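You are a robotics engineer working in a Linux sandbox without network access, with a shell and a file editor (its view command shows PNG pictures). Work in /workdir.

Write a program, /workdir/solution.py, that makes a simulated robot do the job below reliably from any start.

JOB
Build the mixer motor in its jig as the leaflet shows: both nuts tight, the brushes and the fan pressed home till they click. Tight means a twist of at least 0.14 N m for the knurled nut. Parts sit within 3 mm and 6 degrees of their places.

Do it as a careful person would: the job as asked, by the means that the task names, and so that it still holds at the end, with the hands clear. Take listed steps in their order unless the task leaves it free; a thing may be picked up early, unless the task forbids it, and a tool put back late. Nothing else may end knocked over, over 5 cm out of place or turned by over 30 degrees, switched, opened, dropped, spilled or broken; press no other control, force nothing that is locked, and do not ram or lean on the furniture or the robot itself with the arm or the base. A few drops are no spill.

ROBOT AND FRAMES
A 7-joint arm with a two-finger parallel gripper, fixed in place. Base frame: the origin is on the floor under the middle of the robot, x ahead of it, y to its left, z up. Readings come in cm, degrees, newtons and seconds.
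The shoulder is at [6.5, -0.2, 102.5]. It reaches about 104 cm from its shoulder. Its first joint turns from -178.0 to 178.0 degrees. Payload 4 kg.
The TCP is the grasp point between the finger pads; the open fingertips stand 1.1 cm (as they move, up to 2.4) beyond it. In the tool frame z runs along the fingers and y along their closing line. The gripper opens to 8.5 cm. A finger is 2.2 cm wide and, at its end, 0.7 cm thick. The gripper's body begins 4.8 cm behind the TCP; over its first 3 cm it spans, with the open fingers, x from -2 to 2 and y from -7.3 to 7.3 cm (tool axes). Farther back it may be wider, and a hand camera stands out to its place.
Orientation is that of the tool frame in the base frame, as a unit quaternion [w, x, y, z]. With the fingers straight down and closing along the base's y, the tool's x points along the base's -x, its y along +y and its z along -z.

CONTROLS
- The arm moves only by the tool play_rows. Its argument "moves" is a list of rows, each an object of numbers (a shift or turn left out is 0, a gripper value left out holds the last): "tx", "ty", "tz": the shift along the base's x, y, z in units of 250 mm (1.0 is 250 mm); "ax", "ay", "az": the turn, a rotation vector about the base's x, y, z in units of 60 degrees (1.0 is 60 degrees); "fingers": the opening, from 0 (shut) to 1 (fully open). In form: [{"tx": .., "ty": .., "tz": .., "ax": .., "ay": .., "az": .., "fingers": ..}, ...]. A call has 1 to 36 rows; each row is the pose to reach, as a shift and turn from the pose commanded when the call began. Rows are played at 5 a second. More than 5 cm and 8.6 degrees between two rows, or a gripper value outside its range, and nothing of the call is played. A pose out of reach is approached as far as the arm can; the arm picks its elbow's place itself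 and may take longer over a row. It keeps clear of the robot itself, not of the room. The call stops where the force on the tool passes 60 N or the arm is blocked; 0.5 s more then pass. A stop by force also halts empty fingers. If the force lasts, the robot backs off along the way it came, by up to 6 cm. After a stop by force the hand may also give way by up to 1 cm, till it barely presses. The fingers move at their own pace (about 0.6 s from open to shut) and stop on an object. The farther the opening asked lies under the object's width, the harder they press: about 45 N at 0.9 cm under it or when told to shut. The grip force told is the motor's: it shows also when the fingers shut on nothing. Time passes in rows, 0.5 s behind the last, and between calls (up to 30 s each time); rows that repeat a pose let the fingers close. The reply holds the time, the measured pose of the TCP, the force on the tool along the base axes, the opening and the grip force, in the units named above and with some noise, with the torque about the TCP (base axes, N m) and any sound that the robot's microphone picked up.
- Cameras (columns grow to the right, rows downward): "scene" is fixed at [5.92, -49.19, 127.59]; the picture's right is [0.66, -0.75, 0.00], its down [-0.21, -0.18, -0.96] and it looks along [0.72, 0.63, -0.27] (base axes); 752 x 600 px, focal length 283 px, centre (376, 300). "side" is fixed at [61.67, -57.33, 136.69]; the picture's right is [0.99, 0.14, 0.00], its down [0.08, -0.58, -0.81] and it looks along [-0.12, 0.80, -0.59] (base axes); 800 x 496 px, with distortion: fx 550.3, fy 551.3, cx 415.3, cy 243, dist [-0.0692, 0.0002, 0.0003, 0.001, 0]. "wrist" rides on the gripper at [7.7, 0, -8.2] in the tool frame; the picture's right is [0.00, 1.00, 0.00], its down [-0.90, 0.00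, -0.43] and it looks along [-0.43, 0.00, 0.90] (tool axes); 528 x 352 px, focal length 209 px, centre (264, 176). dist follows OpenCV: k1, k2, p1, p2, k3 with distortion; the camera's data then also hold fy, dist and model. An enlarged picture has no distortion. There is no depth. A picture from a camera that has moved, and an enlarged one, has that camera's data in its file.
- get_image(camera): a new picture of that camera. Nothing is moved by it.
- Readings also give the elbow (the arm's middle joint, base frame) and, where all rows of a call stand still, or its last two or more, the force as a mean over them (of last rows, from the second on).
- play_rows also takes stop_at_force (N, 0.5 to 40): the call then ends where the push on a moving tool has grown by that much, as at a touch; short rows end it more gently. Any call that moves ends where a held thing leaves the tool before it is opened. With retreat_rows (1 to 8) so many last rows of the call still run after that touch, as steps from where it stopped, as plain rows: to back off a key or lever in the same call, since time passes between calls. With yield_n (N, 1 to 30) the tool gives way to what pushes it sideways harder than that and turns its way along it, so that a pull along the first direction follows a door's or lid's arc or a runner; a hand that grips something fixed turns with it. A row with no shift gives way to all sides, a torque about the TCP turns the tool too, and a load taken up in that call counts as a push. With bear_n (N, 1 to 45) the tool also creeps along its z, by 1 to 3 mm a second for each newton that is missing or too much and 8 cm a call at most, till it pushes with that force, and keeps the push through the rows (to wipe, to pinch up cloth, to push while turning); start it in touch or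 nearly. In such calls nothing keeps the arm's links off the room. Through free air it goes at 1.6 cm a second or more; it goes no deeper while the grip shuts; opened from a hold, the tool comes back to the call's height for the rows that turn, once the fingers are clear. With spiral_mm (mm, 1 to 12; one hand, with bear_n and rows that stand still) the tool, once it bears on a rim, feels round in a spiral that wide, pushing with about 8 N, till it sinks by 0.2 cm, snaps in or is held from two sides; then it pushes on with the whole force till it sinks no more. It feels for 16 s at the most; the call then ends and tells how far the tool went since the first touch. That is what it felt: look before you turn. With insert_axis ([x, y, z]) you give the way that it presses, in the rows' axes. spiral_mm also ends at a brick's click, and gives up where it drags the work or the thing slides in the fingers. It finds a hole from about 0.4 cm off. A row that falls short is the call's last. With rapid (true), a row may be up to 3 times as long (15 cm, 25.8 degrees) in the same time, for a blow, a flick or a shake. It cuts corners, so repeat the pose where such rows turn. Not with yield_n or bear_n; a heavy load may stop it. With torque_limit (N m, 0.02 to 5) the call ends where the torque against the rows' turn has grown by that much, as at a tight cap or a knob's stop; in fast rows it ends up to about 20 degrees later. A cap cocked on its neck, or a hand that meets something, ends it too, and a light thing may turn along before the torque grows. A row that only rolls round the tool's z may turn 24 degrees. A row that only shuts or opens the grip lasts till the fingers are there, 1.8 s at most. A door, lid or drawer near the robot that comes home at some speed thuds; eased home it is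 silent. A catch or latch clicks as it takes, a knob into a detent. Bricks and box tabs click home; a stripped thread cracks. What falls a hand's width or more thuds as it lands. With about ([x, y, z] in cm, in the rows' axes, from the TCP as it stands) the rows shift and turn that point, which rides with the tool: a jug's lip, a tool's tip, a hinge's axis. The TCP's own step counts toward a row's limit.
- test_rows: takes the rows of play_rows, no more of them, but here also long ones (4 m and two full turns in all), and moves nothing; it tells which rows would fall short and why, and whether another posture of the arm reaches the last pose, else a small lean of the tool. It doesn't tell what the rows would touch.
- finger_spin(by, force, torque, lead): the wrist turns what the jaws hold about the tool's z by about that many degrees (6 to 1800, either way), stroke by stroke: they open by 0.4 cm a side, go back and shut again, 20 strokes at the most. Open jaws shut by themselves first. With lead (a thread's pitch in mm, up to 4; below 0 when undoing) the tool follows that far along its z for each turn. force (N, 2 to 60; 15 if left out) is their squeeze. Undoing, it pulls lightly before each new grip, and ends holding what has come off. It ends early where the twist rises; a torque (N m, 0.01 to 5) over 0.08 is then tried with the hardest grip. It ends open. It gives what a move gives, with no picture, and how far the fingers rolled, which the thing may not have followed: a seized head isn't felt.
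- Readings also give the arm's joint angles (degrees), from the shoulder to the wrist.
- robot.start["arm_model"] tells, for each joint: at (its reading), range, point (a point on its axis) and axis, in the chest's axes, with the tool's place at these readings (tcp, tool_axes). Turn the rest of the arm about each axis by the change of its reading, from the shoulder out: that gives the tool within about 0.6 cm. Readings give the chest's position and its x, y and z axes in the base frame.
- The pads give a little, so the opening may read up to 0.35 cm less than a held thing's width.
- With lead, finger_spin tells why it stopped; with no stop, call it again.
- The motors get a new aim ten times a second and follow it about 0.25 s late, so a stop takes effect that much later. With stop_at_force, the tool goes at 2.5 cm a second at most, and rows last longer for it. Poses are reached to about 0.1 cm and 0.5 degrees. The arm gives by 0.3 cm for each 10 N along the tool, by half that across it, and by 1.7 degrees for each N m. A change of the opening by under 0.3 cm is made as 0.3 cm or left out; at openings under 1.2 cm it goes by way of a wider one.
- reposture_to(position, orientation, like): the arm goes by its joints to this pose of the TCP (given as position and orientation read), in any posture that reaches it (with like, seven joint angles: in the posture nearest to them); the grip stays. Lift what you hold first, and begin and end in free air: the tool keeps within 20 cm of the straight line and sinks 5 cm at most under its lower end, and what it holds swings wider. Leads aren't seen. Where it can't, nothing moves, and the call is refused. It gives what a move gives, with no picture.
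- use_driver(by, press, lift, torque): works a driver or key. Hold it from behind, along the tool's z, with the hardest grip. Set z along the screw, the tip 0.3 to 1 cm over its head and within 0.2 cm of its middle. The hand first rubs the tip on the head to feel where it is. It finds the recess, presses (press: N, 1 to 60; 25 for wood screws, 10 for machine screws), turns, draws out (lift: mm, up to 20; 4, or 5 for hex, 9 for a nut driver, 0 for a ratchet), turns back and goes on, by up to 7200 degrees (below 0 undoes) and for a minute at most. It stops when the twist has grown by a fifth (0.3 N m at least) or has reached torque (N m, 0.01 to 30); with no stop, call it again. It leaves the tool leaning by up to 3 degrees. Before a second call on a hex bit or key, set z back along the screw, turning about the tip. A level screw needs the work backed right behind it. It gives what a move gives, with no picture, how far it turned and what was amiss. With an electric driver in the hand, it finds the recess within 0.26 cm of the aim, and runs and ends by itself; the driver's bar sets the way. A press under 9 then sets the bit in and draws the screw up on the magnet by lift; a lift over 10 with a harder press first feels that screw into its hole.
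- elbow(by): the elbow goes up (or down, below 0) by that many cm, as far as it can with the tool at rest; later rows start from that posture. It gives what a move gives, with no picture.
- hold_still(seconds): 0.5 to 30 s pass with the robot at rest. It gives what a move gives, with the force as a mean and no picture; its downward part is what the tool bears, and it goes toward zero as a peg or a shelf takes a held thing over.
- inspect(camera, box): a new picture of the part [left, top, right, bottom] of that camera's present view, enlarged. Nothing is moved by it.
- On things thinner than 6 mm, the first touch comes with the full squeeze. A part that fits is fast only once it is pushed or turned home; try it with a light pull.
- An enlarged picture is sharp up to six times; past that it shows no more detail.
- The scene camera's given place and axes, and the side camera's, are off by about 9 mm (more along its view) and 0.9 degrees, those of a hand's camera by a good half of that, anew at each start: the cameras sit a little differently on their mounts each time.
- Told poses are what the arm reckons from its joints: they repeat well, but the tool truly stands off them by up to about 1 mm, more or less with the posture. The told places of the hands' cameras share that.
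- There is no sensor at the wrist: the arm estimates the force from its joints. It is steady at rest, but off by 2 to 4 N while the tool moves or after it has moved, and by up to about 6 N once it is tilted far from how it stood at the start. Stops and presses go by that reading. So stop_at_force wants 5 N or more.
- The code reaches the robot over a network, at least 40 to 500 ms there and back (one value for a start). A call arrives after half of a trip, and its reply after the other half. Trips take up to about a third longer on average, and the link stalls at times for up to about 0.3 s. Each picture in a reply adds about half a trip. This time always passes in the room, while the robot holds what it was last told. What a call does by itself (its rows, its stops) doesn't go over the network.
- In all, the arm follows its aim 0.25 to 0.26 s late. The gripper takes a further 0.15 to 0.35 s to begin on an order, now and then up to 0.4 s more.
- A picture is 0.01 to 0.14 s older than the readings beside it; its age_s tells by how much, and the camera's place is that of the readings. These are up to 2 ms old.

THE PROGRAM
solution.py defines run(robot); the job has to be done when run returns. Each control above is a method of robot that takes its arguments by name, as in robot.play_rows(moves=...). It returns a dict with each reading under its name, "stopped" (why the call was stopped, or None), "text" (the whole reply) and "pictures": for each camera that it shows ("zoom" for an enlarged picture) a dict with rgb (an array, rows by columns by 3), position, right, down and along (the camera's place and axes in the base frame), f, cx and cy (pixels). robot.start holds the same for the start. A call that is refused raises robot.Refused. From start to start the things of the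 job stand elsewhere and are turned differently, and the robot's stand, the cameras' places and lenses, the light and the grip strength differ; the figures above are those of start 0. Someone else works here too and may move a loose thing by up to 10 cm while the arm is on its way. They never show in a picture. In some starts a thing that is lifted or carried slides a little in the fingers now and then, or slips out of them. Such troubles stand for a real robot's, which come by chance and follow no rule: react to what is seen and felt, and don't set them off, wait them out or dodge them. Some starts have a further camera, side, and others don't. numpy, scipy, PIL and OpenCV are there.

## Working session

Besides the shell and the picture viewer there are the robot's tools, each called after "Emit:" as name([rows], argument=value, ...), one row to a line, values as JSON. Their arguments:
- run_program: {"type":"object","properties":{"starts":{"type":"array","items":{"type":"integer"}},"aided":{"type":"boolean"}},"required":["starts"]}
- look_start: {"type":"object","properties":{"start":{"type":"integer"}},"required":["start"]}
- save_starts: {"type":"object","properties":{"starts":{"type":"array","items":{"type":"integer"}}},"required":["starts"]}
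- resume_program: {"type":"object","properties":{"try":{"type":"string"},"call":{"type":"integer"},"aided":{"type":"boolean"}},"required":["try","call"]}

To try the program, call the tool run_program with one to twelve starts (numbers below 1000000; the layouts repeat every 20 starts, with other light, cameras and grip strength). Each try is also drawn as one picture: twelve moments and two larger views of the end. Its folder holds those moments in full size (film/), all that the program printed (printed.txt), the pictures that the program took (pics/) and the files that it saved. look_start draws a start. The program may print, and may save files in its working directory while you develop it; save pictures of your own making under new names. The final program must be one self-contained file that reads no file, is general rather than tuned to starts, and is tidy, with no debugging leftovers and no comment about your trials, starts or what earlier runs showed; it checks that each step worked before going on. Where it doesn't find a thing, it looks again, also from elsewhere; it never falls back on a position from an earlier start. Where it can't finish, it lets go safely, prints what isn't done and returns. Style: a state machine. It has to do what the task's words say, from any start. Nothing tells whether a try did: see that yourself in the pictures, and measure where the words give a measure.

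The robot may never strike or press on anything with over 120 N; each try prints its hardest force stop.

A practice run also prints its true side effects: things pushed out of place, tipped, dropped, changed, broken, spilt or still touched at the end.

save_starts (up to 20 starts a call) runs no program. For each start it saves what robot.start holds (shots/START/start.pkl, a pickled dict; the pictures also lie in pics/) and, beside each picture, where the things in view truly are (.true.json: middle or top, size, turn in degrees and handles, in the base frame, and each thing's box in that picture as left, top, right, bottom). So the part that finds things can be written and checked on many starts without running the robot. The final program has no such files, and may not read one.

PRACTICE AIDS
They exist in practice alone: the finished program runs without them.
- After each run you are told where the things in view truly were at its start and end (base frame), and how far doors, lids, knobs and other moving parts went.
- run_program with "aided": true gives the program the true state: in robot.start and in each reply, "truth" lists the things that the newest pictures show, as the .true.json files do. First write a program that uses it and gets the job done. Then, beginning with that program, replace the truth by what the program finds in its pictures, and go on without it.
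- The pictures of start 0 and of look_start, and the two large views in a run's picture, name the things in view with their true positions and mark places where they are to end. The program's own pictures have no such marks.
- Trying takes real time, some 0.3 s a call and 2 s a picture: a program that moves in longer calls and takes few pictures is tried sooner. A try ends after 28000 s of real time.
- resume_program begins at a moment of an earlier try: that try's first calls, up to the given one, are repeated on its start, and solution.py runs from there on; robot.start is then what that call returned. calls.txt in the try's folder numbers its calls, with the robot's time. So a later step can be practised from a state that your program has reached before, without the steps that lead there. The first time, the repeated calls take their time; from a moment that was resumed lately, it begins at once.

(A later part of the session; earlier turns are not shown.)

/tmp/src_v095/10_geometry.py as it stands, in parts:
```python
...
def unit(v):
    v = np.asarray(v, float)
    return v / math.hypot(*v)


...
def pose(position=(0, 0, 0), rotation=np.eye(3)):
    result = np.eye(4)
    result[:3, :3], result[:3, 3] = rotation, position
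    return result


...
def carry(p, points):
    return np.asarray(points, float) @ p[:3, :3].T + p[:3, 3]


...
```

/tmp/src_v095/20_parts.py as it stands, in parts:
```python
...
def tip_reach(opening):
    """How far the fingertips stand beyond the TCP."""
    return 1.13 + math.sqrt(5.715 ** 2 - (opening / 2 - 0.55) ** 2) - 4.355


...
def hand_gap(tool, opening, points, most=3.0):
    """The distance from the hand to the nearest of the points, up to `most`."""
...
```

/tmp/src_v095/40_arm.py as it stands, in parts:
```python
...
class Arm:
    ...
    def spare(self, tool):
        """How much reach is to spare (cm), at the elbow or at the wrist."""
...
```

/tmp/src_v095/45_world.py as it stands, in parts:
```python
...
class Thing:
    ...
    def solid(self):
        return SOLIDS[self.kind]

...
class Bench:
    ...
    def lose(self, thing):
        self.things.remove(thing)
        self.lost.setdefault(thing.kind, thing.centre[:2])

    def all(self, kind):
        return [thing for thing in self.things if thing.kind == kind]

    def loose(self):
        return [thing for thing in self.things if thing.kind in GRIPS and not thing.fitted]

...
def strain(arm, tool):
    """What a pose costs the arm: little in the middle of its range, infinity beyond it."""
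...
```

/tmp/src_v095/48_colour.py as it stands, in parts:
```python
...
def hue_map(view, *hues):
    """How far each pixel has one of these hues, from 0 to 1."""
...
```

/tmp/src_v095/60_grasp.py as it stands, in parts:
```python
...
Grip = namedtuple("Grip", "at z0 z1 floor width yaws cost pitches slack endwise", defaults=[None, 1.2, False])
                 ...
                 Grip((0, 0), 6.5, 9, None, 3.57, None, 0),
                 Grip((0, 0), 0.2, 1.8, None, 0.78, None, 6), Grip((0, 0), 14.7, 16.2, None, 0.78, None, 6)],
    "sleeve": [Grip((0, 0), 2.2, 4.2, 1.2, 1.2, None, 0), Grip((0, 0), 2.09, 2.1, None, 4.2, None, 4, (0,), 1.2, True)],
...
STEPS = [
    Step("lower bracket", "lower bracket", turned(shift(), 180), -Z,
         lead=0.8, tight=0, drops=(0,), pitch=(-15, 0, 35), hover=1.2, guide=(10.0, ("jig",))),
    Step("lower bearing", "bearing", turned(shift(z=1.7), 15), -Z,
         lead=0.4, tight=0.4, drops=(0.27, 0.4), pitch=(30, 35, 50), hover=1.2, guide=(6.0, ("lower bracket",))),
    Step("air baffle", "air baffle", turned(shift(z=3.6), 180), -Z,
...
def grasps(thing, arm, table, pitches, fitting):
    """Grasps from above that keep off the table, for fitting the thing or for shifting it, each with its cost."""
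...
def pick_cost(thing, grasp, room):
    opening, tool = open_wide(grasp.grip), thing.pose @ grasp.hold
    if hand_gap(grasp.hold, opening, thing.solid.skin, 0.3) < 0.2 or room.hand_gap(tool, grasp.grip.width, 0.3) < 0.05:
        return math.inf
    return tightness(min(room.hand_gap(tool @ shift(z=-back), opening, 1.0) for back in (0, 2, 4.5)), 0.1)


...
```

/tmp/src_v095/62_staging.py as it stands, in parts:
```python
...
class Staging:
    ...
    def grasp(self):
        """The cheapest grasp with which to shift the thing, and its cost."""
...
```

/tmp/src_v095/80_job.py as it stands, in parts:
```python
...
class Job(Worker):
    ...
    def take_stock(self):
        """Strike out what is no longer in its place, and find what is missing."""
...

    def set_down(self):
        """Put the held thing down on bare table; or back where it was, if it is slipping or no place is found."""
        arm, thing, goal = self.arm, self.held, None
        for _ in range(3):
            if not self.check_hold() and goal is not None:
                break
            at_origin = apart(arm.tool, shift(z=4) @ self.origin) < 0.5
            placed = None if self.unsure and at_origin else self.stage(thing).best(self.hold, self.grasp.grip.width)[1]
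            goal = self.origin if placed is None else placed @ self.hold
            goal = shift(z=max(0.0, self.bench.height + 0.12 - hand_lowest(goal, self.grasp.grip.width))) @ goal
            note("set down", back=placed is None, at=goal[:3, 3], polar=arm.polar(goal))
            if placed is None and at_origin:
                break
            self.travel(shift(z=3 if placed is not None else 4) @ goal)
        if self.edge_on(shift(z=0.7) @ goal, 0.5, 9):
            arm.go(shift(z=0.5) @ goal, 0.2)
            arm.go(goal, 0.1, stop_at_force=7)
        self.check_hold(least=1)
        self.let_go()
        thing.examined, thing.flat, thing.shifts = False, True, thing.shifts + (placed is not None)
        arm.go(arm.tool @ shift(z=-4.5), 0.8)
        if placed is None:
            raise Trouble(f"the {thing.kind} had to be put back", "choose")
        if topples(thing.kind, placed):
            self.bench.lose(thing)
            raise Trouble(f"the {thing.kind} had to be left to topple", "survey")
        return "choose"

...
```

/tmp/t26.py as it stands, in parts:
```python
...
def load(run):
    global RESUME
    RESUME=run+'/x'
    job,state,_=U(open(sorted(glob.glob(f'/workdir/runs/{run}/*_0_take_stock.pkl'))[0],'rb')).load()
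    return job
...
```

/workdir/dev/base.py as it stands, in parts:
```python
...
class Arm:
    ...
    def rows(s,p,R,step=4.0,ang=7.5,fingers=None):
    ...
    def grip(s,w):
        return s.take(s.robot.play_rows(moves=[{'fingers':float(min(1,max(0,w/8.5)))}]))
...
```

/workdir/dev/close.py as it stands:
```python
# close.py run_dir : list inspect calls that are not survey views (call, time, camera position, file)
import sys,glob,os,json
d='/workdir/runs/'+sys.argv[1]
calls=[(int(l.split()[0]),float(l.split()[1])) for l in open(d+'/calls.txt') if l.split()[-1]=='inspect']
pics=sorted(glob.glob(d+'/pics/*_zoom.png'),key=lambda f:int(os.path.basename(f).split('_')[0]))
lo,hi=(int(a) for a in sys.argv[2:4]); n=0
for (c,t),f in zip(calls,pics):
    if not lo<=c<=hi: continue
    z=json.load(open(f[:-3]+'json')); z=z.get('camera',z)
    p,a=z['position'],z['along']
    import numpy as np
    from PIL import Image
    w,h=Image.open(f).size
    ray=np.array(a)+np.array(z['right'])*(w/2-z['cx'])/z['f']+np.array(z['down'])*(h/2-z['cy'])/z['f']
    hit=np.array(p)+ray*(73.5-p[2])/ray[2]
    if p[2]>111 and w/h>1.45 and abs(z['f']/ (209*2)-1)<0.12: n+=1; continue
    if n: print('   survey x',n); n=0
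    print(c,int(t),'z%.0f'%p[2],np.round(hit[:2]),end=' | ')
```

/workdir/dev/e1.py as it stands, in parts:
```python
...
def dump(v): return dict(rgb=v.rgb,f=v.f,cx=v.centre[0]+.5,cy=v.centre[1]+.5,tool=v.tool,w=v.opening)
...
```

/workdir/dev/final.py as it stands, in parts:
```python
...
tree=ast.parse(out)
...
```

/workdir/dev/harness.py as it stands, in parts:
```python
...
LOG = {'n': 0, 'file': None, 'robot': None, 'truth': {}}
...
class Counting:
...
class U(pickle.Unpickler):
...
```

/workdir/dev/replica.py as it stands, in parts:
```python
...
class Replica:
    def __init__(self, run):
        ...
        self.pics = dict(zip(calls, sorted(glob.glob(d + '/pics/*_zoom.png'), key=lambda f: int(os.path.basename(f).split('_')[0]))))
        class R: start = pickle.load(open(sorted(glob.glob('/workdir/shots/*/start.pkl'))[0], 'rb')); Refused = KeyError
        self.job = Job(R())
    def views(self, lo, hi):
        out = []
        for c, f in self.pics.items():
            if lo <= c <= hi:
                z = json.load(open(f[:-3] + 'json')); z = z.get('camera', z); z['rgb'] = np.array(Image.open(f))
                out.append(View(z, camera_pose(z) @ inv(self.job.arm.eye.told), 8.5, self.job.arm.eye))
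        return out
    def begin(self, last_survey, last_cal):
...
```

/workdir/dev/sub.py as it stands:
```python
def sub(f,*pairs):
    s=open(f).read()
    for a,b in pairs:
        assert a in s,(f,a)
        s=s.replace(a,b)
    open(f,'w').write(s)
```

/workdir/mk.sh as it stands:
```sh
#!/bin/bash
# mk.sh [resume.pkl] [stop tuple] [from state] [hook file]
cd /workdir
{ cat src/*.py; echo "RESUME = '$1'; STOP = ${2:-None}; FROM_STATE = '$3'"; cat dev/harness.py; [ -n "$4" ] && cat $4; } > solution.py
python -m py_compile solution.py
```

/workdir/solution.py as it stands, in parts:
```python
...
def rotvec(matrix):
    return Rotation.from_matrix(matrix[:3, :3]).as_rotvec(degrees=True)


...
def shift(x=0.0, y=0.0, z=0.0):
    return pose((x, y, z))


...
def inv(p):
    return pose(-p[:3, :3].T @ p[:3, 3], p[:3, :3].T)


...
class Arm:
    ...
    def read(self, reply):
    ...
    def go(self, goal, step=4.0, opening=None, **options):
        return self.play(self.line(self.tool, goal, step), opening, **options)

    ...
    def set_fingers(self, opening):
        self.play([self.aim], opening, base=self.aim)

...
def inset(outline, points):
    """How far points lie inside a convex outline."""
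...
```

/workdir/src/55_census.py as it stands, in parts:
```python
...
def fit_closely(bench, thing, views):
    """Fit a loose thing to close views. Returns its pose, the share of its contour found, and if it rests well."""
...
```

View /tmp/m1.png

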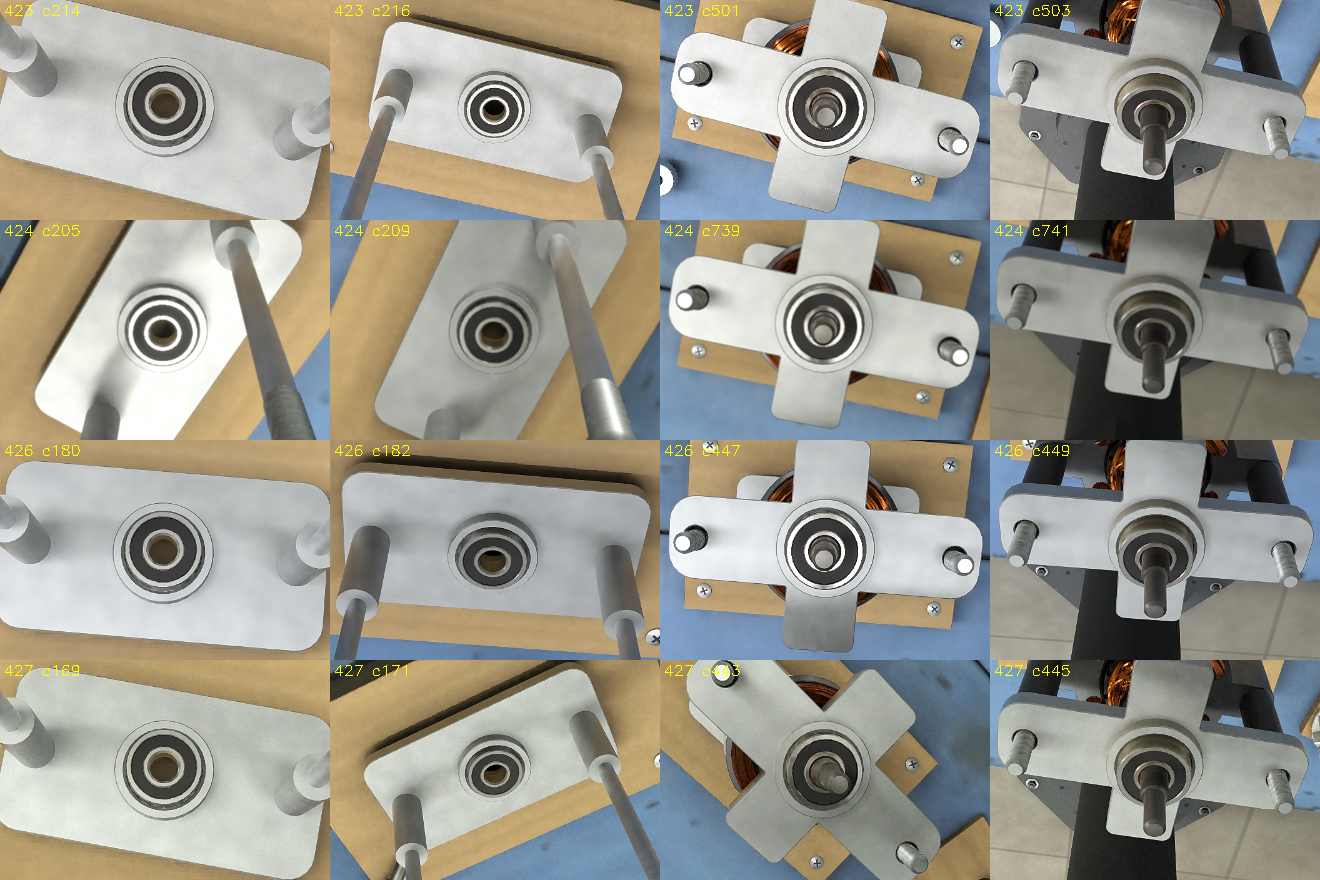

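```bash
cd /workdir; for s in 421 423 424 425 428; do echo "== $s"; python dev/close.py 095_start$s 0 2000 | tr '\n' '|' | tr '|' '\n' | awk '/survey x/ && $3>10 && NR>3 {print p4" |"p3" |"p2" |"p1" |"$0; n=3; next} n>0 {print "      then"$0; n--} {p4=p3;p3=p2;p2=p1;p1=$0}'; done
{ sed '/^def run(robot)/,$d' /tmp/solution_v095.py; cat <<'E'
def run(robot):
    np.set_printoptions(precision=2, suppress=True)
    arm = Arm.__new__(Arm); arm.robot, arm.heard, arm.gripping = robot, [], False
    arm.read(robot.hold_still(seconds=0.5)); arm.aim, arm.asked = arm.tool, arm.opening
    goal = arm.tool @ shift(z=4.5); print('goal', goal[:3, 3], goal[:3, 2], arm.joints)
    ok = arm.go(goal, 0.4, stop_at_force=7); print(ok, (inv(goal) @ arm.tool)[:3, 3], rotvec(inv(goal) @ arm.tool), arm.joints, arm.text[:700])
    for _ in range(2):
        arm.go(goal, 0.5); print((inv(goal) @ arm.tool)[:3, 3], rotvec(inv(goal) @ arm.tool), arm.joints, arm.force)
    arm.set_fingers(1.38); print(arm.opening, arm.force)
E
} > solution.py
```

```text
== 421
 210 334 z90 [17. 49.]  | 213 337 z99 [17. 49.]  | 215 342 z99 [18. 49.]  | 217 348 z95 [18. 50.]  |    survey x 28
      then276 434 z99 [23. 48.] 
      then 278 438 z97 [23. 50.] 
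      then 280 442 z90 [23. 48.] 
== 423
 505 860 z89 [24. 49.]  | 507 864 z87 [24. 49.]  | 509 870 z88 [24. 49.]  | 512 874 z83 [24. 50.]  |    survey x 28
      then573 953 z89 [25. 48.] 
      then 575 957 z96 [25. 48.] 
      then 577 966 z86 [25. 49.] 
 512 874 z83 [24. 50.]  |573 953 z89 [25. 48.]  | 575 957 z96 [25. 48.]  | 577 966 z86 [25. 49.]  |    survey x 25
      then630 1038 z89 [25. 48.] 
      then 632 1042 z96 [25. 48.] 
      then 634 1051 z86 [25. 48.] 
== 424
 468 891 z93 [63. 13.]  | 470 896 z87 [62. 12.]  | 476 904 z83 [62. 12.]  | 478 906 z87 [59. 13.]  |    survey x 28
      then539 1002 z94 [61. 19.] 
      then 541 1007 z93 [61. 19.] 
      then 543 1012 z87 [61. 19.] 
 541 1007 z93 [61. 19.]  | 543 1012 z87 [61. 19.]  | 546 1017 z83 [61. 19.]  | 548 1020 z87 [57. 18.]  |    survey x 28
      then610 1126 z96 [37. 64.] 
      then 612 1131 z91 [37. 64.] 
      then 614 1138 z93 [37. 64.] 
== 425
 465 999 z90 [60. 12.]  | 467 1005 z88 [59. 12.]  | 471 1010 z84 [59. 12.]  | 473 1012 z88 [56. 11.]  |    survey x 28
      then534 1089 z91 [60. 12.] 
      then 536 1094 z90 [59. 11.] 
      then 538 1100 z89 [59. 12.] 
== 428
 188 283 z94 [23. 47.]  | 190 289 z87 [24. 47.]  | 193 292 z95 [24. 47.]  | 195 297 z94 [23. 47.]  |    survey x 28
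      then254 371 z95 [17. 53.] 
      then 256 375 z94 [17. 53.] 
      then 258 381 z87 [17. 53.] 
```

Emit:
resume_program(try="095_start429", call=342)

```text
start 429: the program ran to its end; ended at 643 s after 5 calls; force stops 0; side effects: none; picture: runs/096_start429/film.png
truly, at the start (base frame, cm): lower bracket middle [39.7, 67.7, 80.3], turned 36.0 degrees; sealed bearing middle [57.1, 35.2, 73.7], turned -45.0 degrees; mixer armature middle [42.8, 78.6, 73.8], turned -137.0 degrees; air baffle middle [14.6, 68.1, 72.8], turned -74.0 degrees; field coil middle [50.4, 58.1, 75.6], turned -127.0 degrees; upper bracket middle [65.4, 39.9, 73.7], turned 37.0 degrees; sealed bearing middle [61.4, 31.0, 73.7], turned -45.0 degrees; spacer sleeve middle [55.1, 51.1, 74.1], turned -122.0 degrees; spacer sleeve middle [38.6, 41.2, 74.1], turned 107.0 degrees; knurled nut middle [68.0, 20.3, 72.8], turned 55.0 degrees; carbon brush middle [70.5, 33.8, 72.7], turned -45.0 degrees; knurled nut middle [41.0, 37.9, 72.8], turned 68.0 degrees; carbon brush middle [74.1, 30.2, 72.7], turned -45.0 degrees; cooling fan middle [70.4, 29.7, 73.6], turned -109.0 degrees; drilled block middle [28.8, 71.3, 73.2], turned -45.0 degrees
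truly, at the end (base frame, cm): lower bracket middle [45.8, 45.8, 81.3], turned -45.0 degrees; sealed bearing middle [45.8, 45.9, 75.2], turned -34.0 degrees; mixer armature middle [50.1, 82.1, 73.8], turned -138.0 degrees; air baffle middle [45.9, 45.8, 77.5], turned -45.0 degrees; field coil middle [45.9, 45.8, 80.9], turned -45.0 degrees; upper bracket middle [65.4, 39.9, 73.7], turned 37.0 degrees; sealed bearing middle [61.4, 31.0, 73.7], turned -45.0 degrees; spacer sleeve middle [55.1, 51.1, 74.1], turned -122.0 degrees; spacer sleeve middle [38.6, 41.2, 74.1], turned 107.0 degrees; knurled nut middle [68.0, 20.3, 72.8], turned 55.0 degrees; carbon brush middle [70.5, 33.8, 72.7], turned -45.0 degrees; knurled nut middle [41.0, 37.9, 72.8], turned 68.0 degrees; carbon brush middle [74.1, 30.2, 72.7], turned -45.0 degrees; cooling fan middle [70.4, 29.7, 73.6], turned -109.0 degrees; drilled block middle [28.8, 71.3, 73.2], turned -45.0 degrees; leaflet middle [75.4, 72.4, 85.3], turned -45.0 degrees
goal [45.04 85.46 75.21] [ 0.26  0.7  -0.66] [62.2, 73.6, -4.5, 46.4, -8.4, 12.2, 86.7]
True [-0.07  0.05 -0.01] [0. 0. 0.] [63.4, 83.1, -2.5, 28.8, -8.1, 20.2, 84.6] clock: 640.3
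position: [45.12, 85.44, 75.24]
orientation: [0.005, 0.306, 0.859, 0.41]
ft_force: [1.2, -1.7, 0.4]
torque: [-0.07, 0.03, 0.23]
width: 2.04
grip_force: 0.1
joint angles: [63.4, 83.1, -2.5, 28.8, -8.1, 20.2, 84.6]
elbow: [25.19, 37.11, 107.49]
joints allow a turn about the tool's z of: [280.0, -110.0]
chest position: [0.0, -0.01, 102.49]
chest axes: [[1.0, 0.0, 0.0], [0.0, 1.0, 0.0], [0.0, 0.0, 1.0]]
[ 0.05 -0.01 -0.03] [ 0.01 -0.1  -0.08] [63.5, 83.2, -2.4, 28.8, -8.1, 20.1, 84.5] [ 1.2 -1.9  0.2]
[ 0.03  0.01 -0.03] [0. 0. 0.] [63.5, 83.1, -2.4, 28.8, -8.1, 20.1, 84.5] [ 1.2 -1.8  0.2]
1.45 [ 1.4 -2.2  0.2]
```

```bash
cd /workdir; cp solution.py /tmp/diag429.py; cp /tmp/solution_v095.py solution.py
```

```text
(no output)
```

Emit:
save_starts(starts=[429])

```text
shots/429: start.pkl, pics/000_scene.true.json, pics/000_wrist.true.json, pics/000_side.true.json
```

```bash
cd /workdir; ./mk.sh; python dev/close.py 095_start429 0 100; echo; sed -n '54,64p' runs/095_start429/calls.txt | tr '\n' ';'
```

```text
   survey x 28
61 80 z104 [46. 45.] | 64 83 z118 [46. 45.] | 67 89 z118 [46. 46.] | 70 92 z104 [46. 46.] | 73 96 z102 [47. 45.] | 76 100 z102 [45. 47.] | 78 103 z105 [45. 46.] | 81 111 z104 [44. 46.] | 83 144 z107 [43. 68.] | 85 149 z108 [37. 71.] | 87 156 z103 [43. 69.] | 93 164 z99 [45. 68.] | 95 166 z103 [47. 68.] | 98 177 z101 [48. 39.] | 99 178 z101 [46. 46.] | 
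54 66.9 s inspect;55 68.9 s play_rows;56 69.1 s inspect;57 71.2 s play_rows;58 71.4 s inspect;59 78.4 s play_rows;60 79.8 s elbow;61 80.0 s inspect;62 82.0 s play_rows;63 83.1 s elbow;64 83.3 s inspect;
```

```bash
cd /workdir; cat > /tmp/t31.py <<'E'
exec(open('/workdir/dev/replica.py').read().replace("sorted(glob.glob('/workdir/shots/*/start.pkl'))[0]","'/workdir/shots/429/start.pkl'"))
r = Replica('095_start429'); job = r.begin(58, 81); bench = job.bench
for step in STEPS[:4]:
    t = min([t for t in bench.loose() if t.kind == step.kind], key=lambda t: np.linalg.norm(t.centre - job.jig.centre))
    t.pose = job.frame @ step.homes[0]; t.fitted = True; job.done.append(t)
bench.lose(bench.all('armature')[0])
job.views = [v for v in r.views(271, 324) if hue_map(v, 'table').mean() > 0.02]; job.take_stock()
thing = job.part = bench.all('armature')[0]
thing.pose, share, thing.flat = fit_closely(bench, thing, r.views(326, 328)); thing.examined = True
print(thing.centre, thing.pose[:3, 2], share, thing.flat, bench.all('leaflet')[0].pose[:3, 3], job.arm.shoulder, bench.height)
job.arm.robot = Counting(job.arm.robot)
os.chdir('runs/096_start429')
with open('s0342_4_choose.pkl', 'wb') as f: P(f).dump((job, 'choose', 342))
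E
python /tmp/t31.py; cat > /tmp/t32.py <<'E'
exec(open('/workdir/dev/replica.py').read())
class R: calls=0; start={}
LOG['robot']=R(); RESUME='096_start429/x'
job,_,_=U(open('runs/096_start429/s0342_4_choose.pkl','rb')).load(); thing=job.part; arm=job.arm
room=job.room(thing); rows=[]
def depth(g):
    line=np.c_[np.tile(g.grip.at,(12,1)),np.linspace(g.grip.z0,g.grip.z1,12)]; l=carry(inv(g.hold),line); return (tip_reach(g.grip.width)-l[np.abs(l[:,0])<1.02,2]).max()
for c,g in grasps(thing,arm,job.bench.height,range(-180,180,10),False):
    tool=thing.pose@g.hold; s=max(strain(arm,tool),strain(arm,shift(z=4)@tool),strain(arm,tool@shift(z=-4.5)))
    if s<math.inf:
        p=pick_cost(thing,g,room)
        if p<math.inf: rows.append((g.grip.z0,round(depth(g),2),round(c+s+p,1),g.pitch,round(tool[2,1],2),round(arm.spare(tool),1)))
for z in sorted({r[0] for r in rows}):
    R_=[r for r in rows if r[0]==z]; print(z,len(R_),'cheapest',[tuple(map(float,r[1:])) for r in sorted(R_,key=lambda r:r[2])[:3]],'deepest',[tuple(map(float,r[1:])) for r in sorted(R_,key=lambda r:-r[1])[:4]])
E
python /tmp/t32.py
```

```text
[50.15 82.13 73.77] [-0.67  0.74 -0.  ] 0.46373179475925375 True [68.92 65.36 71.96] [  6.    -0.01 102.49] 71.95993829040671
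0.2 72 cheapest [(0.65, 7.5, 90.0, 0.71, 3.9), (0.65, 7.5, 100.0, 0.71, 5.4), (0.62, 7.5, 110.0, 0.71, 5.6)] deepest [(0.76, 8.0, 120.0, 0.71, 4.5), (0.76, 8.0, -120.0, -0.71, 4.5), (0.73, 7.9, 120.0, 0.71, 4.5), (0.73, 7.9, -120.0, -0.71, 4.5)]
14.7 25 cheapest [(0.6, 7.9, 110.0, 0.71, 1.6), (0.6, 8.1, -110.0, -0.71, 1.6), (0.7, 8.2, 110.0, 0.71, 1.4)] deepest [(0.75, 8.5, 120.0, 0.71, 1.4), (0.75, 8.6, -120.0, -0.71, 1.4), (0.72, 8.8, 120.0, 0.71, 1.4), (0.72, 8.9, -120.0, -0.71, 1.4)]
```

```bash
cd /workdir; cat > /tmp/h5.py <<'E'
def hook(job, state):
    arm = job.arm; arm.read(arm.robot.hold_still(seconds=0.5)); arm.aim, arm.asked = arm.tool, arm.opening
    return state
PATIENCE = 2
E
./mk.sh "096_start429/s0342_4_choose.pkl" 1 "" /tmp/h5.py
```

```text
(no output)
```

Emit:
resume_program(try="095_start429", call=342)

```text
start 429: the program ran to its end; ended at 741 s after 44 calls; force stops 0; side effects: none; picture: runs/098_start429/film.png
truly, at the start (base frame, cm): lower bracket middle [39.7, 67.7, 80.3], turned 36.0 degrees; sealed bearing middle [57.1, 35.2, 73.7], turned -45.0 degrees; mixer armature middle [42.8, 78.6, 73.8], turned -137.0 degrees; air baffle middle [14.6, 68.1, 72.8], turned -74.0 degrees; field coil middle [50.4, 58.1, 75.6], turned -127.0 degrees; upper bracket middle [65.4, 39.9, 73.7], turned 37.0 degrees; sealed bearing middle [61.4, 31.0, 73.7], turned -45.0 degrees; spacer sleeve middle [55.1, 51.1, 74.1], turned -122.0 degrees; spacer sleeve middle [38.6, 41.2, 74.1], turned 107.0 degrees; knurled nut middle [68.0, 20.3, 72.8], turned 55.0 degrees; carbon brush middle [70.5, 33.8, 72.7], turned -45.0 degrees; knurled nut middle [41.0, 37.9, 72.8], turned 68.0 degrees; carbon brush middle [74.1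, 30.2, 72.7], turned -45.0 degrees; cooling fan middle [70.4, 29.7, 73.6], turned -109.0 degrees; drilled block middle [28.8, 71.3, 73.2], turned -45.0 degrees
truly, at the end (base frame, cm): lower bracket middle [45.8, 45.8, 81.3], turned -45.0 degrees; sealed bearing middle [45.8, 45.9, 75.2], turned -34.0 degrees; mixer armature middle [50.1, 82.1, 73.8], turned -139.0 degrees; air baffle middle [45.9, 45.8, 77.5], turned -45.0 degrees; field coil middle [45.9, 45.8, 80.9], turned -45.0 degrees; upper bracket middle [65.4, 39.9, 73.7], turned 37.0 degrees; sealed bearing middle [61.4, 31.0, 73.7], turned -45.0 degrees; spacer sleeve middle [55.1, 51.1, 74.1], turned -122.0 degrees; spacer sleeve middle [38.6, 41.2, 74.1], turned 107.0 degrees; knurled nut middle [68.0, 20.3, 72.8], turned 55.0 degrees; carbon brush middle [70.5, 33.8, 72.7], turned -45.0 degrees; knurled nut middle [41.0, 37.9, 72.8], turned 68.0 degrees; carbon brush middle [74.1, 30.2, 72.7], turned -45.0 degrees; cooling fan middle [70.4, 29.7, 73.6], turned -109.0 degrees
done 4 None the fingers missed the armature
```

```bash
cd /workdir; grep -v -E "push|anchor" runs/097_start429/log.txt | cut -c1-190 | head -50
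```

```text
grep: runs/097_start429/log.txt: No such file or directory
```

```bash
cd /workdir; grep -v -E "push|anchor|== " runs/098_start429/log.txt | cut -c1-190 | head -50
```

```text
[348] located armature share 0.52 at [50.08 82.08 73.77] moved [-0.07 -0.05 -0.  ] rot [-2.87  3.17  0.13] flat=True
[348] grasp kind=armature staging=True pitch=-110 hold=[-1.64  1.16 14.72] polar=[  65.43   93.97   75.19    3.49  -48.23 -104.75]
[350] pre-grasp armature share 0.58 at [50.03 82.04 73.75] moved [-0.05 -0.04 -0.02] rot [-0.03 -0.03 -0.35] 
[355] closed width=1.09 want=0.78 force=[ 1.4 -1.3 -0.1] err=[ 0.03 -0.02 -0.03]
[357] TROUBLE in pick: the fingers missed the armature 
[362] located armature share 0.52 at [50.06 82.07 73.76] moved [0.03 0.03 0.01] rot [ 4.99 -5.42  0.74] flat=True
[362] grasp kind=armature staging=True pitch=110 hold=[-1.78  0.94 14.72] polar=[ 65.44  93.92  75.19   3.8  -48.21  75.63]
[364] pre-grasp armature share 0.46 at [50.06 82.15 73.76] moved [ 0.    0.08 -0.01] rot [-0.04 -0.03  0.02] 
[369] closed width=1.09 want=0.78 force=[ 0.6 -2.1  1.4] err=[-0.09  0.01  0.01]
[371] TROUBLE in pick: the fingers missed the armature 
[376] located armature share 0.52 at [50.09 82.09 73.77] moved [ 0.02 -0.06  0.01] rot [-2.23  2.46  0.61] flat=True
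[376] grasp kind=armature staging=True pitch=-90 hold=[-1.57  0.95  1.  ] polar=[  57.27   89.75   75.06  -10.83  -43.68 -103.92]
[378] pre-grasp armature share 0.60 at [50.11 82.07 73.75] moved [ 0.02 -0.02 -0.01] rot [-0.15 -0.14 -0.36] 
[383] closed width=1.04 want=0.78 force=[ 2.  -0.6  1.9] err=[ 0.08 -0.06  0.01]
[385] TROUBLE in pick: the fingers missed the armature 
```

```bash
cd /workdir; python - <<'E'
exec(open('dev/sub.py').read())
sub('src/60_grasp.py',('Grip((0, 0), 0.2, 1.8, None, 0.78, None, 6), Grip((0, 0), 14.7, 16.2, None, 0.78, None, 6)','Grip((0, 0), 0.2, 1.8, None, 1.05, None, 6), Grip((0, 0), 14.7, 16.2, None, 1.05, None, 6)'))
sub('src/80_job.py',
('''    def set_down(self):
''','''    def way_back(self):
        """The tool's pose where the held thing was taken; if that is far out, as much nearer as there is room for."""
        room, goal, load = self.room(), self.origin, carry(inv(self.grasp.hold), self.held.solid.skin)
        outward = (goal[:3, 3] - self.arm.shoulder) * (1, 1, 0)
        for _ in range(min(10, int(np.linalg.norm(outward)) - 76)):
            nearer = pose(-unit(outward)) @ goal
            gaps = [min(room.hand_gap(tool, self.arm.opening + 0.8), room.tree.query(carry(tool, load))[0].min(), 2.0)
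                    for tool in (goal, nearer)]
            if gaps[1] < gaps[0] or self.arm.spare(nearer) < 0:
                break
            goal = nearer
        return goal

    def set_down(self):
'''),
('goal = self.origin if placed is None else placed @ self.hold','goal = self.way_back() if placed is None else placed @ self.hold'))
E
sed -i 's/PATIENCE = 2/PATIENCE = 5/' /tmp/h5.py; ./mk.sh "096_start429/s0342_4_choose.pkl" 1 "" /tmp/h5.py; python /tmp/t32.py | cut -c1-170
```

```text
0.2 62 cheapest [(0.53, 7.5, 90.0, 0.71, 4.0), (0.53, 7.5, 100.0, 0.71, 5.5), (0.53, 7.6, -100.0, -0.71, 5.5)] deepest [(0.62, 8.0, 120.0, 0.71, 4.6), (0.62, 8.0, -120.0,
14.7 26 cheapest [(0.47, 8.2, 110.0, 0.71, 1.7), (0.57, 8.2, 110.0, 0.71, 1.5), (0.57, 8.3, -110.0, -0.71, 1.5)] deepest [(0.61, 8.5, 120.0, 0.71, 1.5), (0.61, 8.6, -120.
```

Emit:
resume_program(try="095_start429", call=342)

```text
start 429: the program ran to its end; ended at 1132 s after 237 calls; force stops 0; side effects: none; picture: runs/099_start429/film.png
truly, at the start (base frame, cm): lower bracket middle [39.7, 67.7, 80.3], turned 36.0 degrees; sealed bearing middle [57.1, 35.2, 73.7], turned -45.0 degrees; mixer armature middle [42.8, 78.6, 73.8], turned -137.0 degrees; air baffle middle [14.6, 68.1, 72.8], turned -74.0 degrees; field coil middle [50.4, 58.1, 75.6], turned -127.0 degrees; upper bracket middle [65.4, 39.9, 73.7], turned 37.0 degrees; sealed bearing middle [61.4, 31.0, 73.7], turned -45.0 degrees; spacer sleeve middle [55.1, 51.1, 74.1], turned -122.0 degrees; spacer sleeve middle [38.6, 41.2, 74.1], turned 107.0 degrees; knurled nut middle [68.0, 20.3, 72.8], turned 55.0 degrees; carbon brush middle [70.5, 33.8, 72.7], turned -45.0 degrees; knurled nut middle [41.0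, 37.9, 72.8], turned 68.0 degrees; carbon brush middle [74.1, 30.2, 72.7], turned -45.0 degrees; cooling fan middle [70.4, 29.7, 73.6], turned -109.0 degrees; drilled block middle [28.8, 71.3, 73.2], turned -45.0 degrees
truly, at the end (base frame, cm): lower bracket middle [45.8, 45.8, 81.3], turned -45.0 degrees; sealed bearing middle [45.8, 45.8, 75.2], turned -34.0 degrees; mixer armature middle [45.8, 45.9, 82.7], turned -90.0 degrees; air baffle middle [45.9, 45.8, 77.5], turned -45.0 degrees; field coil middle [45.9, 45.8, 80.9], turned -45.0 degrees; upper bracket middle [65.4, 39.9, 73.7], turned 37.0 degrees; sealed bearing middle [61.4, 31.0, 73.7], turned -45.0 degrees; spacer sleeve middle [55.1, 51.1, 74.1], turned -122.0 degrees; spacer sleeve middle [38.6, 41.2, 74.1], turned 107.0 degrees; knurled nut middle [68.0, 20.3, 72.8], turned 55.0 degrees; carbon brush middle [70.5, 33.8, 72.7], turned -45.0 degrees; knurled nut middle [41.0, 37.9, 72.8], turned 68.0 degrees; carbon brush middle [74.1, 30.2, 72.7], turned -45.0 degrees; cooling fan middle [70.4, 29.7, 73.6], turned -109.0 degrees; parts board middle [58.9, 28.5, 73.0], turned -45.0 degrees; drilled block middle [28.8, 71.3, 73.2], turned -45.0 degrees
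done 5 choose the part slipped out of the fingers
```

```bash
cd /workdir; d=$(ls -d runs/*_start429 | tail -1); echo $d; grep -v -E "push|anchor|== " $d/log.txt | cut -c1-190 | head -70
```

```text
runs/099_start429
[348] located armature share 0.52 at [50.08 82.07 73.76] moved [-0.06 -0.06 -0.  ] rot [-3.02  3.32  0.17] flat=True
[348] grasp kind=armature staging=True pitch=-90 hold=[-1.6   1.14  1.  ] polar=[  57.31   89.52   75.15  -11.61  -43.48 -104.95]
[350] pre-grasp armature share 0.59 at [50.11 82.05 73.75] moved [ 0.03 -0.02 -0.02] rot [-0.17 -0.15 -0.43] 
[352] closed width=1.12 want=1.05 force=[ 2.3 -1.3  0.7] err=[-0.    0.05  0.  ]
[353] in hand armature share 0.53 at [50.14 82.07 73.77] moved [0.02 0.02 0.02] rot [-0.05  0.08 -0.04] by=0.04 slid=[ 0.02 -0.01  0.01] turn=[-0.    0.06  0.  ]
[355] hand fit shares=[0.15 0.22 0.55]
[355] in hand armature share 0.55 at [52.15 83.62 75.34] moved [2.   1.56 1.58] rot [-13.78 -12.21 -18.71] by=7.55 slid=[-1.56 -0.04  0.28] turn=[-0.   26.44  0.  ]
[356] hand fit shares=[0.48 0.48 0.35]
[356] in hand armature share 0.48 at [52.15 83.64 75.32] moved [1.99 1.58 1.56] rot [-13.8  -12.28 -18.9 ] by=0.05 slid=[-0.01 -0.01 -0.02] turn=[ 0.01  0.22 -0.  ]
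[356] SLID kind=armature by=7.60 unsure=True
[356] set down back=True at=[49.46 67.75 75.17] polar=[  57.33   80.5    75.17  -11.93  -43.72 -105.12]
[360] hand fit shares=[0.33 0.41 0.64]
[360] in hand armature share 0.64 at [45.47 74.98 73.03] moved [-6.67 -8.63 -2.3 ] rot [ 7.5   6.83 10.69] by=5.00 slid=[ 0.76  0.1  -0.57] turn=[  0.01 -14.85  -0.  ]
[361] in hand armature share 0.61 at [45.48 74.98 73.03] moved [-6.67 -8.63 -2.3 ] rot [ 7.48  6.8  10.66] by=0.01 slid=[-0. -0. -0.] turn=[0.   0.03 0.  ]
[361] SLID kind=armature by=5.00 unsure=True
[363] TROUBLE in set_down: the armature had to be put back 
[368] located armature share 0.51 at [44.91 74.78 73.74] moved [-0.59 -0.17  0.75] rot [ 2.59 10.95  4.21] flat=True
[368] grasp kind=armature staging=True pitch=-90 hold=[-1.82  0.94  7.35] polar=[  61.86   82.77   75.51  -11.97  -27.51 -113.52]
[371] pre-grasp armature share 0.49 at [44.91 74.77 73.72] moved [ 0.01 -0.02 -0.02] rot [-0.02 -0.01 -0.03] 
[374] closed width=3.60 want=3.57 force=[ 1.8 -0.1  0.5] err=[0.03 0.02 0.01]
[375] in hand armature share 0.57 at [44.92 74.74 73.74] moved [ 0.01 -0.02  0.01] rot [-0.25 -0.08 -0.13] by=0.08 slid=[ 0.01  0.05 -0.02] turn=[-0.01  0.32  0.  ]
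[376] STOP play_rows stopped in row 6: the held thing left the tool; the commanded pose is now the measured one
[376] LOST width=2.60 asked=2.57 at=[45.   72.94 79.5 ] text=stopped in row 6: the held thing left the tool; the commanded pose is now the measured one heard=[]
[376] TROUBLE in pick: the part slipped out of the fingers 
[432] stock boar99.0 bloc99.0 fiel99.0 lowe99.0 uppe99.0 air 99.0 fan99.0 nut99.0 nut99.0 slee99.0 bear99.0 bear99.0 slee99.0 brus99.0 brus99.0 arma99.0 missing []
[438] located armature share 0.45 at [49.69 78.59 73.75] moved [ 0.01  0.27 -0.18] rot [ 2.89 -3.72  0.39] flat=True
[438] grasp kind=armature staging=True pitch=-100 hold=[-1.98  0.94  7.36] polar=[  60.32   88.34   75.65   -1.55  -31.44 -109.56]
[441] pre-grasp armature share 0.61 at [49.71 78.59 73.72] moved [ 0.02 -0.   -0.03] rot [-0.1  -0.08 -0.13] 
[443] closed width=3.60 want=3.57 force=[ 1.  -1.2  1.1] err=[-0.03  0.02  0.05]
[444] in hand armature share 0.62 at [49.69 78.55 73.73] moved [-0.02 -0.03  0.01] rot [ 0.1  -0.13  0.03] by=0.06 slid=[ 0.    0.05 -0.02] turn=[ 0.27  0.06 -0.  ]
[446] in hand armature share 0.63 at [49.77 78.54 77.41] moved [ 0.07 -0.02  3.68] rot [-0.02  0.14  0.09] by=0.04 slid=[-0.01 -0.    0.03] turn=[ 0.07 -0.09 -0.  ]
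[446] set down back=False at=[36.28 58.72 76.01] polar=[ 62.73  66.08  76.01  10.04   0.4  -87.71]
[448] in hand armature share 0.67 at [34.95 59.34 77.13] moved [-14.79 -19.2   -0.26] rot [-23.89  18.97  26.02] by=0.02 slid=[-0.01  0.    0.02] turn=[ 0.04 -0.04 -0.  ]
[452] in hand armature share 0.62 at [34.91 59.36 73.87] moved [-0.01  0.03 -3.22] rot [-0.11  0.57  0.06] by=0.04 slid=[ 0.01 -0.02 -0.02] turn=[-0.23  0.08  0.  ]
[459] located armature share 0.54 at [34.9  59.27 73.76] moved [-0.01 -0.09 -0.06] rot [ 4.3  -1.97  0.12] flat=True
[459] grasp kind=armature staging=False pitch=55 hold=[-0.95  0.36 13.21] polar=[ 67.8   66.03  74.77 -34.95   1.86  86.95]
[461] pre-grasp armature share 0.62 at [35.   59.29 73.76] moved [0.11 0.02 0.  ] rot [ 0.01  0.02 -0.06] 
[463] closed width=2.36 want=2.38 force=[ 0.3  0.2 -0.7] err=[ 0.06 -0.01  0.04]
[464] in hand armature share 0.59 at [35.01 59.36 73.76] moved [ 0.01  0.07 -0.  ] rot [-0.16  0.01  0.08] by=0.06 slid=[ 0.    0.05 -0.  ] turn=[0.12 0.04 0.  ]
[466] in hand armature share 0.60 at [35.07 59.37 77.73] moved [0.04 0.02 3.97] rot [-0.16  0.19  0.05] by=0.03 slid=[-0.    0.01 -0.  ] turn=[ 0.2   0.11 -0.  ]
[466] placing cost=0.12 drop=0 polar=[ 49.11  59.62  86.9   -4.1  -54.71  -4.21]
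[466] convey costs=[ 455.75 1368.13 1305.49 1288.79  373.86  853.19 1076.58] stop=[ 57.11  71.    89.58  -4.1  -54.71  -4.21]
[467] STOP play_rows stopped in row 36: the held thing left the tool; the commanded pose is now the measured one
[467] LOST width=1.39 asked=1.38 at=[43.24 59.8  89.59] text=stopped in row 36: the held thing left the tool; the commanded pose is now the measured one heard=[]
[467] TROUBLE in bring: the part slipped out of the fingers 
[523] stock arma99.0 brus99.0 missing []
[527] located armature share 0.46 at [44.97 69.8  73.74] moved [-0.06  0.04  0.01] rot [-0.02  3.46  1.14] flat=True
[527] grasp kind=armature staging=True pitch=110 hold=[-0.9   0.05  7.42] polar=[ 60.31  78.72  74.64  10.14 -17.23  30.48]
[529] pre-grasp armature share 0.48 at [45.03 69.85 73.73] moved [ 0.06  0.04 -0.01] rot [-0.09 -0.    0.01] 
[531] closed width=3.55 want=3.57 force=[ 0.1 -0.5 -0.2] err=[ 0.    0.03 -0.06]
[532] in hand armature share 0.52 at [45.08 69.83 73.73] moved [ 0.05 -0.01  0.  ] rot [-0.33  0.19  0.11] by=0.11 slid=[0.   0.09 0.01] turn=[ 0.19 -0.31 -0.  ]
[534] in hand armature share 0.49 at [45.07 69.89 77.67] moved [-0.06  0.05  3.95] rot [-0.32 -0.07  0.01] by=0.11 slid=[-0.02 -0.01  0.06] turn=[-0.05 -0.26 -0.  ]
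[534] set down back=False at=[31.52 53.95 74.67] polar=[64.69 59.69 74.67 19.96 -3.08 81.23]
[536] in hand armature share 0.50 at [30.43 54.68 76.83] moved [-14.7  -15.23  -0.89] rot [ 0.43  0.39 55.33] by=0.06 slid=[ 0.01 -0.   -0.03] turn=[-0.18 -0.18 -0.  ]
[540] in hand armature share 0.50 at [30.41 54.8  73.75] moved [-0.04  0.08 -3.11] rot [ 0.29  0.17 -0.04] by=0.12 slid=[-0.02 -0.01  0.06] turn=[-0.12  0.38 -0.  ]
[547] located armature share 0.50 at [30.36 54.76 73.74] moved [-0.06 -0.07 -0.06] rot [-2.17  1.47 -0.26] flat=True
[547] grasp kind=armature staging=False pitch=50 hold=[-0.97  0.11 13.32] polar=[ 70.16  60.9   74.72 -38.74   9.95  75.59]
[549] pre-grasp armature share 0.66 at [30.44 54.77 73.76] moved [0.07 0.01 0.02] rot [-0.03 -0.04 -0.04] 
[551] closed width=2.36 want=2.38 force=[-0.2 -0.4 -0.6] err=[-0.   -0.01  0.08]
[552] in hand armature share 0.68 at [30.48 54.77 73.75] moved [ 0.04 -0.   -0.01] rot [-0.14  0.13  0.04] by=0.05 slid=[-0.01  0.04 -0.01] turn=[0.09 0.12 0.  ]
[554] in hand armature share 0.72 at [30.42 54.82 77.77] moved [-0.04  0.03  4.01] rot [-0.51  0.33  0.04] by=0.02 slid=[-0.    0.   -0.01] turn=[0.09 0.02 0.  ]
[554] placing cost=0.05 drop=0 polar=[ 49.09  59.64  87.08  -3.63 -49.8   -4.24]
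[554] convey costs=[ 634.76 1373.9  1279.46  931.38  761.42  532.29  850.06 1059.09] stop=[ 57.09  71.    89.75  -3.63 -49.8   -4.24]
[558] hand fit shares=[0.63 0.51 0.5 ]
[558] in hand armature share 0.63 at [45.85 45.7  94.38] moved [15.42 -9.13 16.6 ] rot [ 98.9    8.91 -77.76] by=0.11 slid=[ 0.04  0.   -0.06] turn=[-0.04 -0.28 -0.  ]
[562] aimed gap=0.35 off=[ 0.01 -0.02 -0.05]
[563] hand fit shares=[0.57 0.57 0.58]
[563] in hand armature share 0.57 at [45.77 45.68 93.65] moved [-0.13 -0.02 -0.73] rot [ 0.46 -0.56  0.7 ] by=0.04 slid=[ 0.02 -0.   -0.02] turn=[ 0.15 -0.07  0.  ]
[567] in hand armature share 0.67 at [45.84 45.76 83.78] moved [ 0.03  0.09 -9.84] rot [-0.03  0.23 -0.09] by=0.07 slid=[ 0.01  0.01 -0.02] turn=[ 0.18  0.31 -0.  ]
[567] held up short=1.16 force=[ 1.4  0.7 -1.2] tries=0
```

```bash
cd /workdir; python - <<'E'
exec(open('dev/sub.py').read())
s=open('src/80_job.py').read()
a=s.index('        outward = (goal[:3, 3] - self.arm.shoulder)'); b=s.index('    def set_down')
s=s[:a]+'''        outward = (goal[:3, 3] - self.arm.shoulder) * (1, 1, 0)

        def gap(tool):
            points = carry(tool, load)
            return min(room.hand_gap(tool, self.arm.opening + 0.8, 2.0), room.tree.query(points)[0].min(),
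                       inset(self.bench.outline, points).min())

        for _ in range(min(10, int(np.linalg.norm(outward)) - 76)):
            nearer = pose(-unit(outward)) @ goal
            if gap(nearer) < gap(goal) or self.arm.spare(nearer) < 0:
                break
            goal = nearer
        return goal

'''+s[b:]
open('src/80_job.py','w').write(s)
E
./mk.sh; cat > /tmp/t33.py <<'E'
exec(open('/workdir/dev/replica.py').read())
class R: calls=0; start={}
LOG['robot']=R(); RESUME='099_start429/x'
for f in sorted(glob.glob('runs/099_start429/*set_down.pkl')):
    job,_,_=U(open(f,'rb')).load(); print(job.origin[:3,3], job.way_back()[:3,3])
E
python /tmp/t33.py; python dev/final.py; cp solution.py /tmp/solution_v100.py; rm -rf /tmp/src_v100; cp -r src /tmp/src_v100; diff /tmp/solution_v095.py solution.py; grep -n -E "note\(|open\(|pickle|traceback|print\(" solution.py; head -22 solution.py
```

```text
[54.32 75.33 75.17] [49.46 67.75 75.17]
[49.73 76.76 75.67] [44.78 68.07 75.67]
[45.05 68.45 74.57] [44.06 66.71 74.57]
unused in keep_to {'pixels'}
2660 lines; longest 120 ; over 120: 0
1403c1403
<                  Grip((0, 0), 0.2, 1.8, None, 0.78, None, 6), Grip((0, 0), 14.7, 16.2, None, 0.78, None, 6)],
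---
>                  Grip((0, 0), 0.2, 1.8, None, 1.05, None, 6), Grip((0, 0), 14.7, 16.2, None, 1.05, None, 6)],
2228a2229,2245
>     def way_back(self):
>         """The tool's pose where the held thing was taken; if that is far out, as much nearer as there is room for."""
>         room, goal, load = self.room(), self.origin, carry(inv(self.grasp.hold), self.held.solid.skin)
>         outward = (goal[:3, 3] - self.arm.shoulder) * (1, 1, 0)
> 
>         def gap(tool):
>             points = carry(tool, load)
>             return min(room.hand_gap(tool, self.arm.opening + 0.8, 2.0), room.tree.query(points)[0].min(),
>                        inset(self.bench.outline, points).min())
> 
>         for _ in range(min(10, int(np.linalg.norm(outward)) - 76)):
>             nearer = pose(-unit(outward)) @ goal
>             if gap(nearer) < gap(goal) or self.arm.spare(nearer) < 0:
>                 break
>             goal = nearer
>         return goal
> 
2237c2254
<             goal = self.origin if placed is None else placed @ self.hold
---
>             goal = self.way_back() if placed is None else placed @ self.hold
2657:        print(f"Not done: {flaw}.")
2660:        print(f"Not done: {', '.join(left)}. Stopped because {job.reason}.")
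"""Builds the mixer motor in its jig, in the leaflet's order.

`Job` is a state machine. It surveys the bench with the hand camera, calibrates that camera on the jig
and takes stock of the parts. Each step then runs through

    choose -> plan -> pick -> bring -> aim -> insert or plug -> release, seat, screw or pinch -> verify

A part that can't be fitted as it lies is first set down elsewhere. A state whose check fails raises
`Trouble`, which names the state that deals with it: recover, withdraw, slipped, trace, centre or a new survey.
The last state, leave, lets go and draws the hand clear.
"""
import copy
import itertools
import math
import re
from collections import namedtuple

import cv2
import numpy as np
from scipy.ndimage import binary_fill_holes, distance_transform_edt, maximum_filter
from scipy.optimize import least_squares
from scipy.spatial import cKDTree
```

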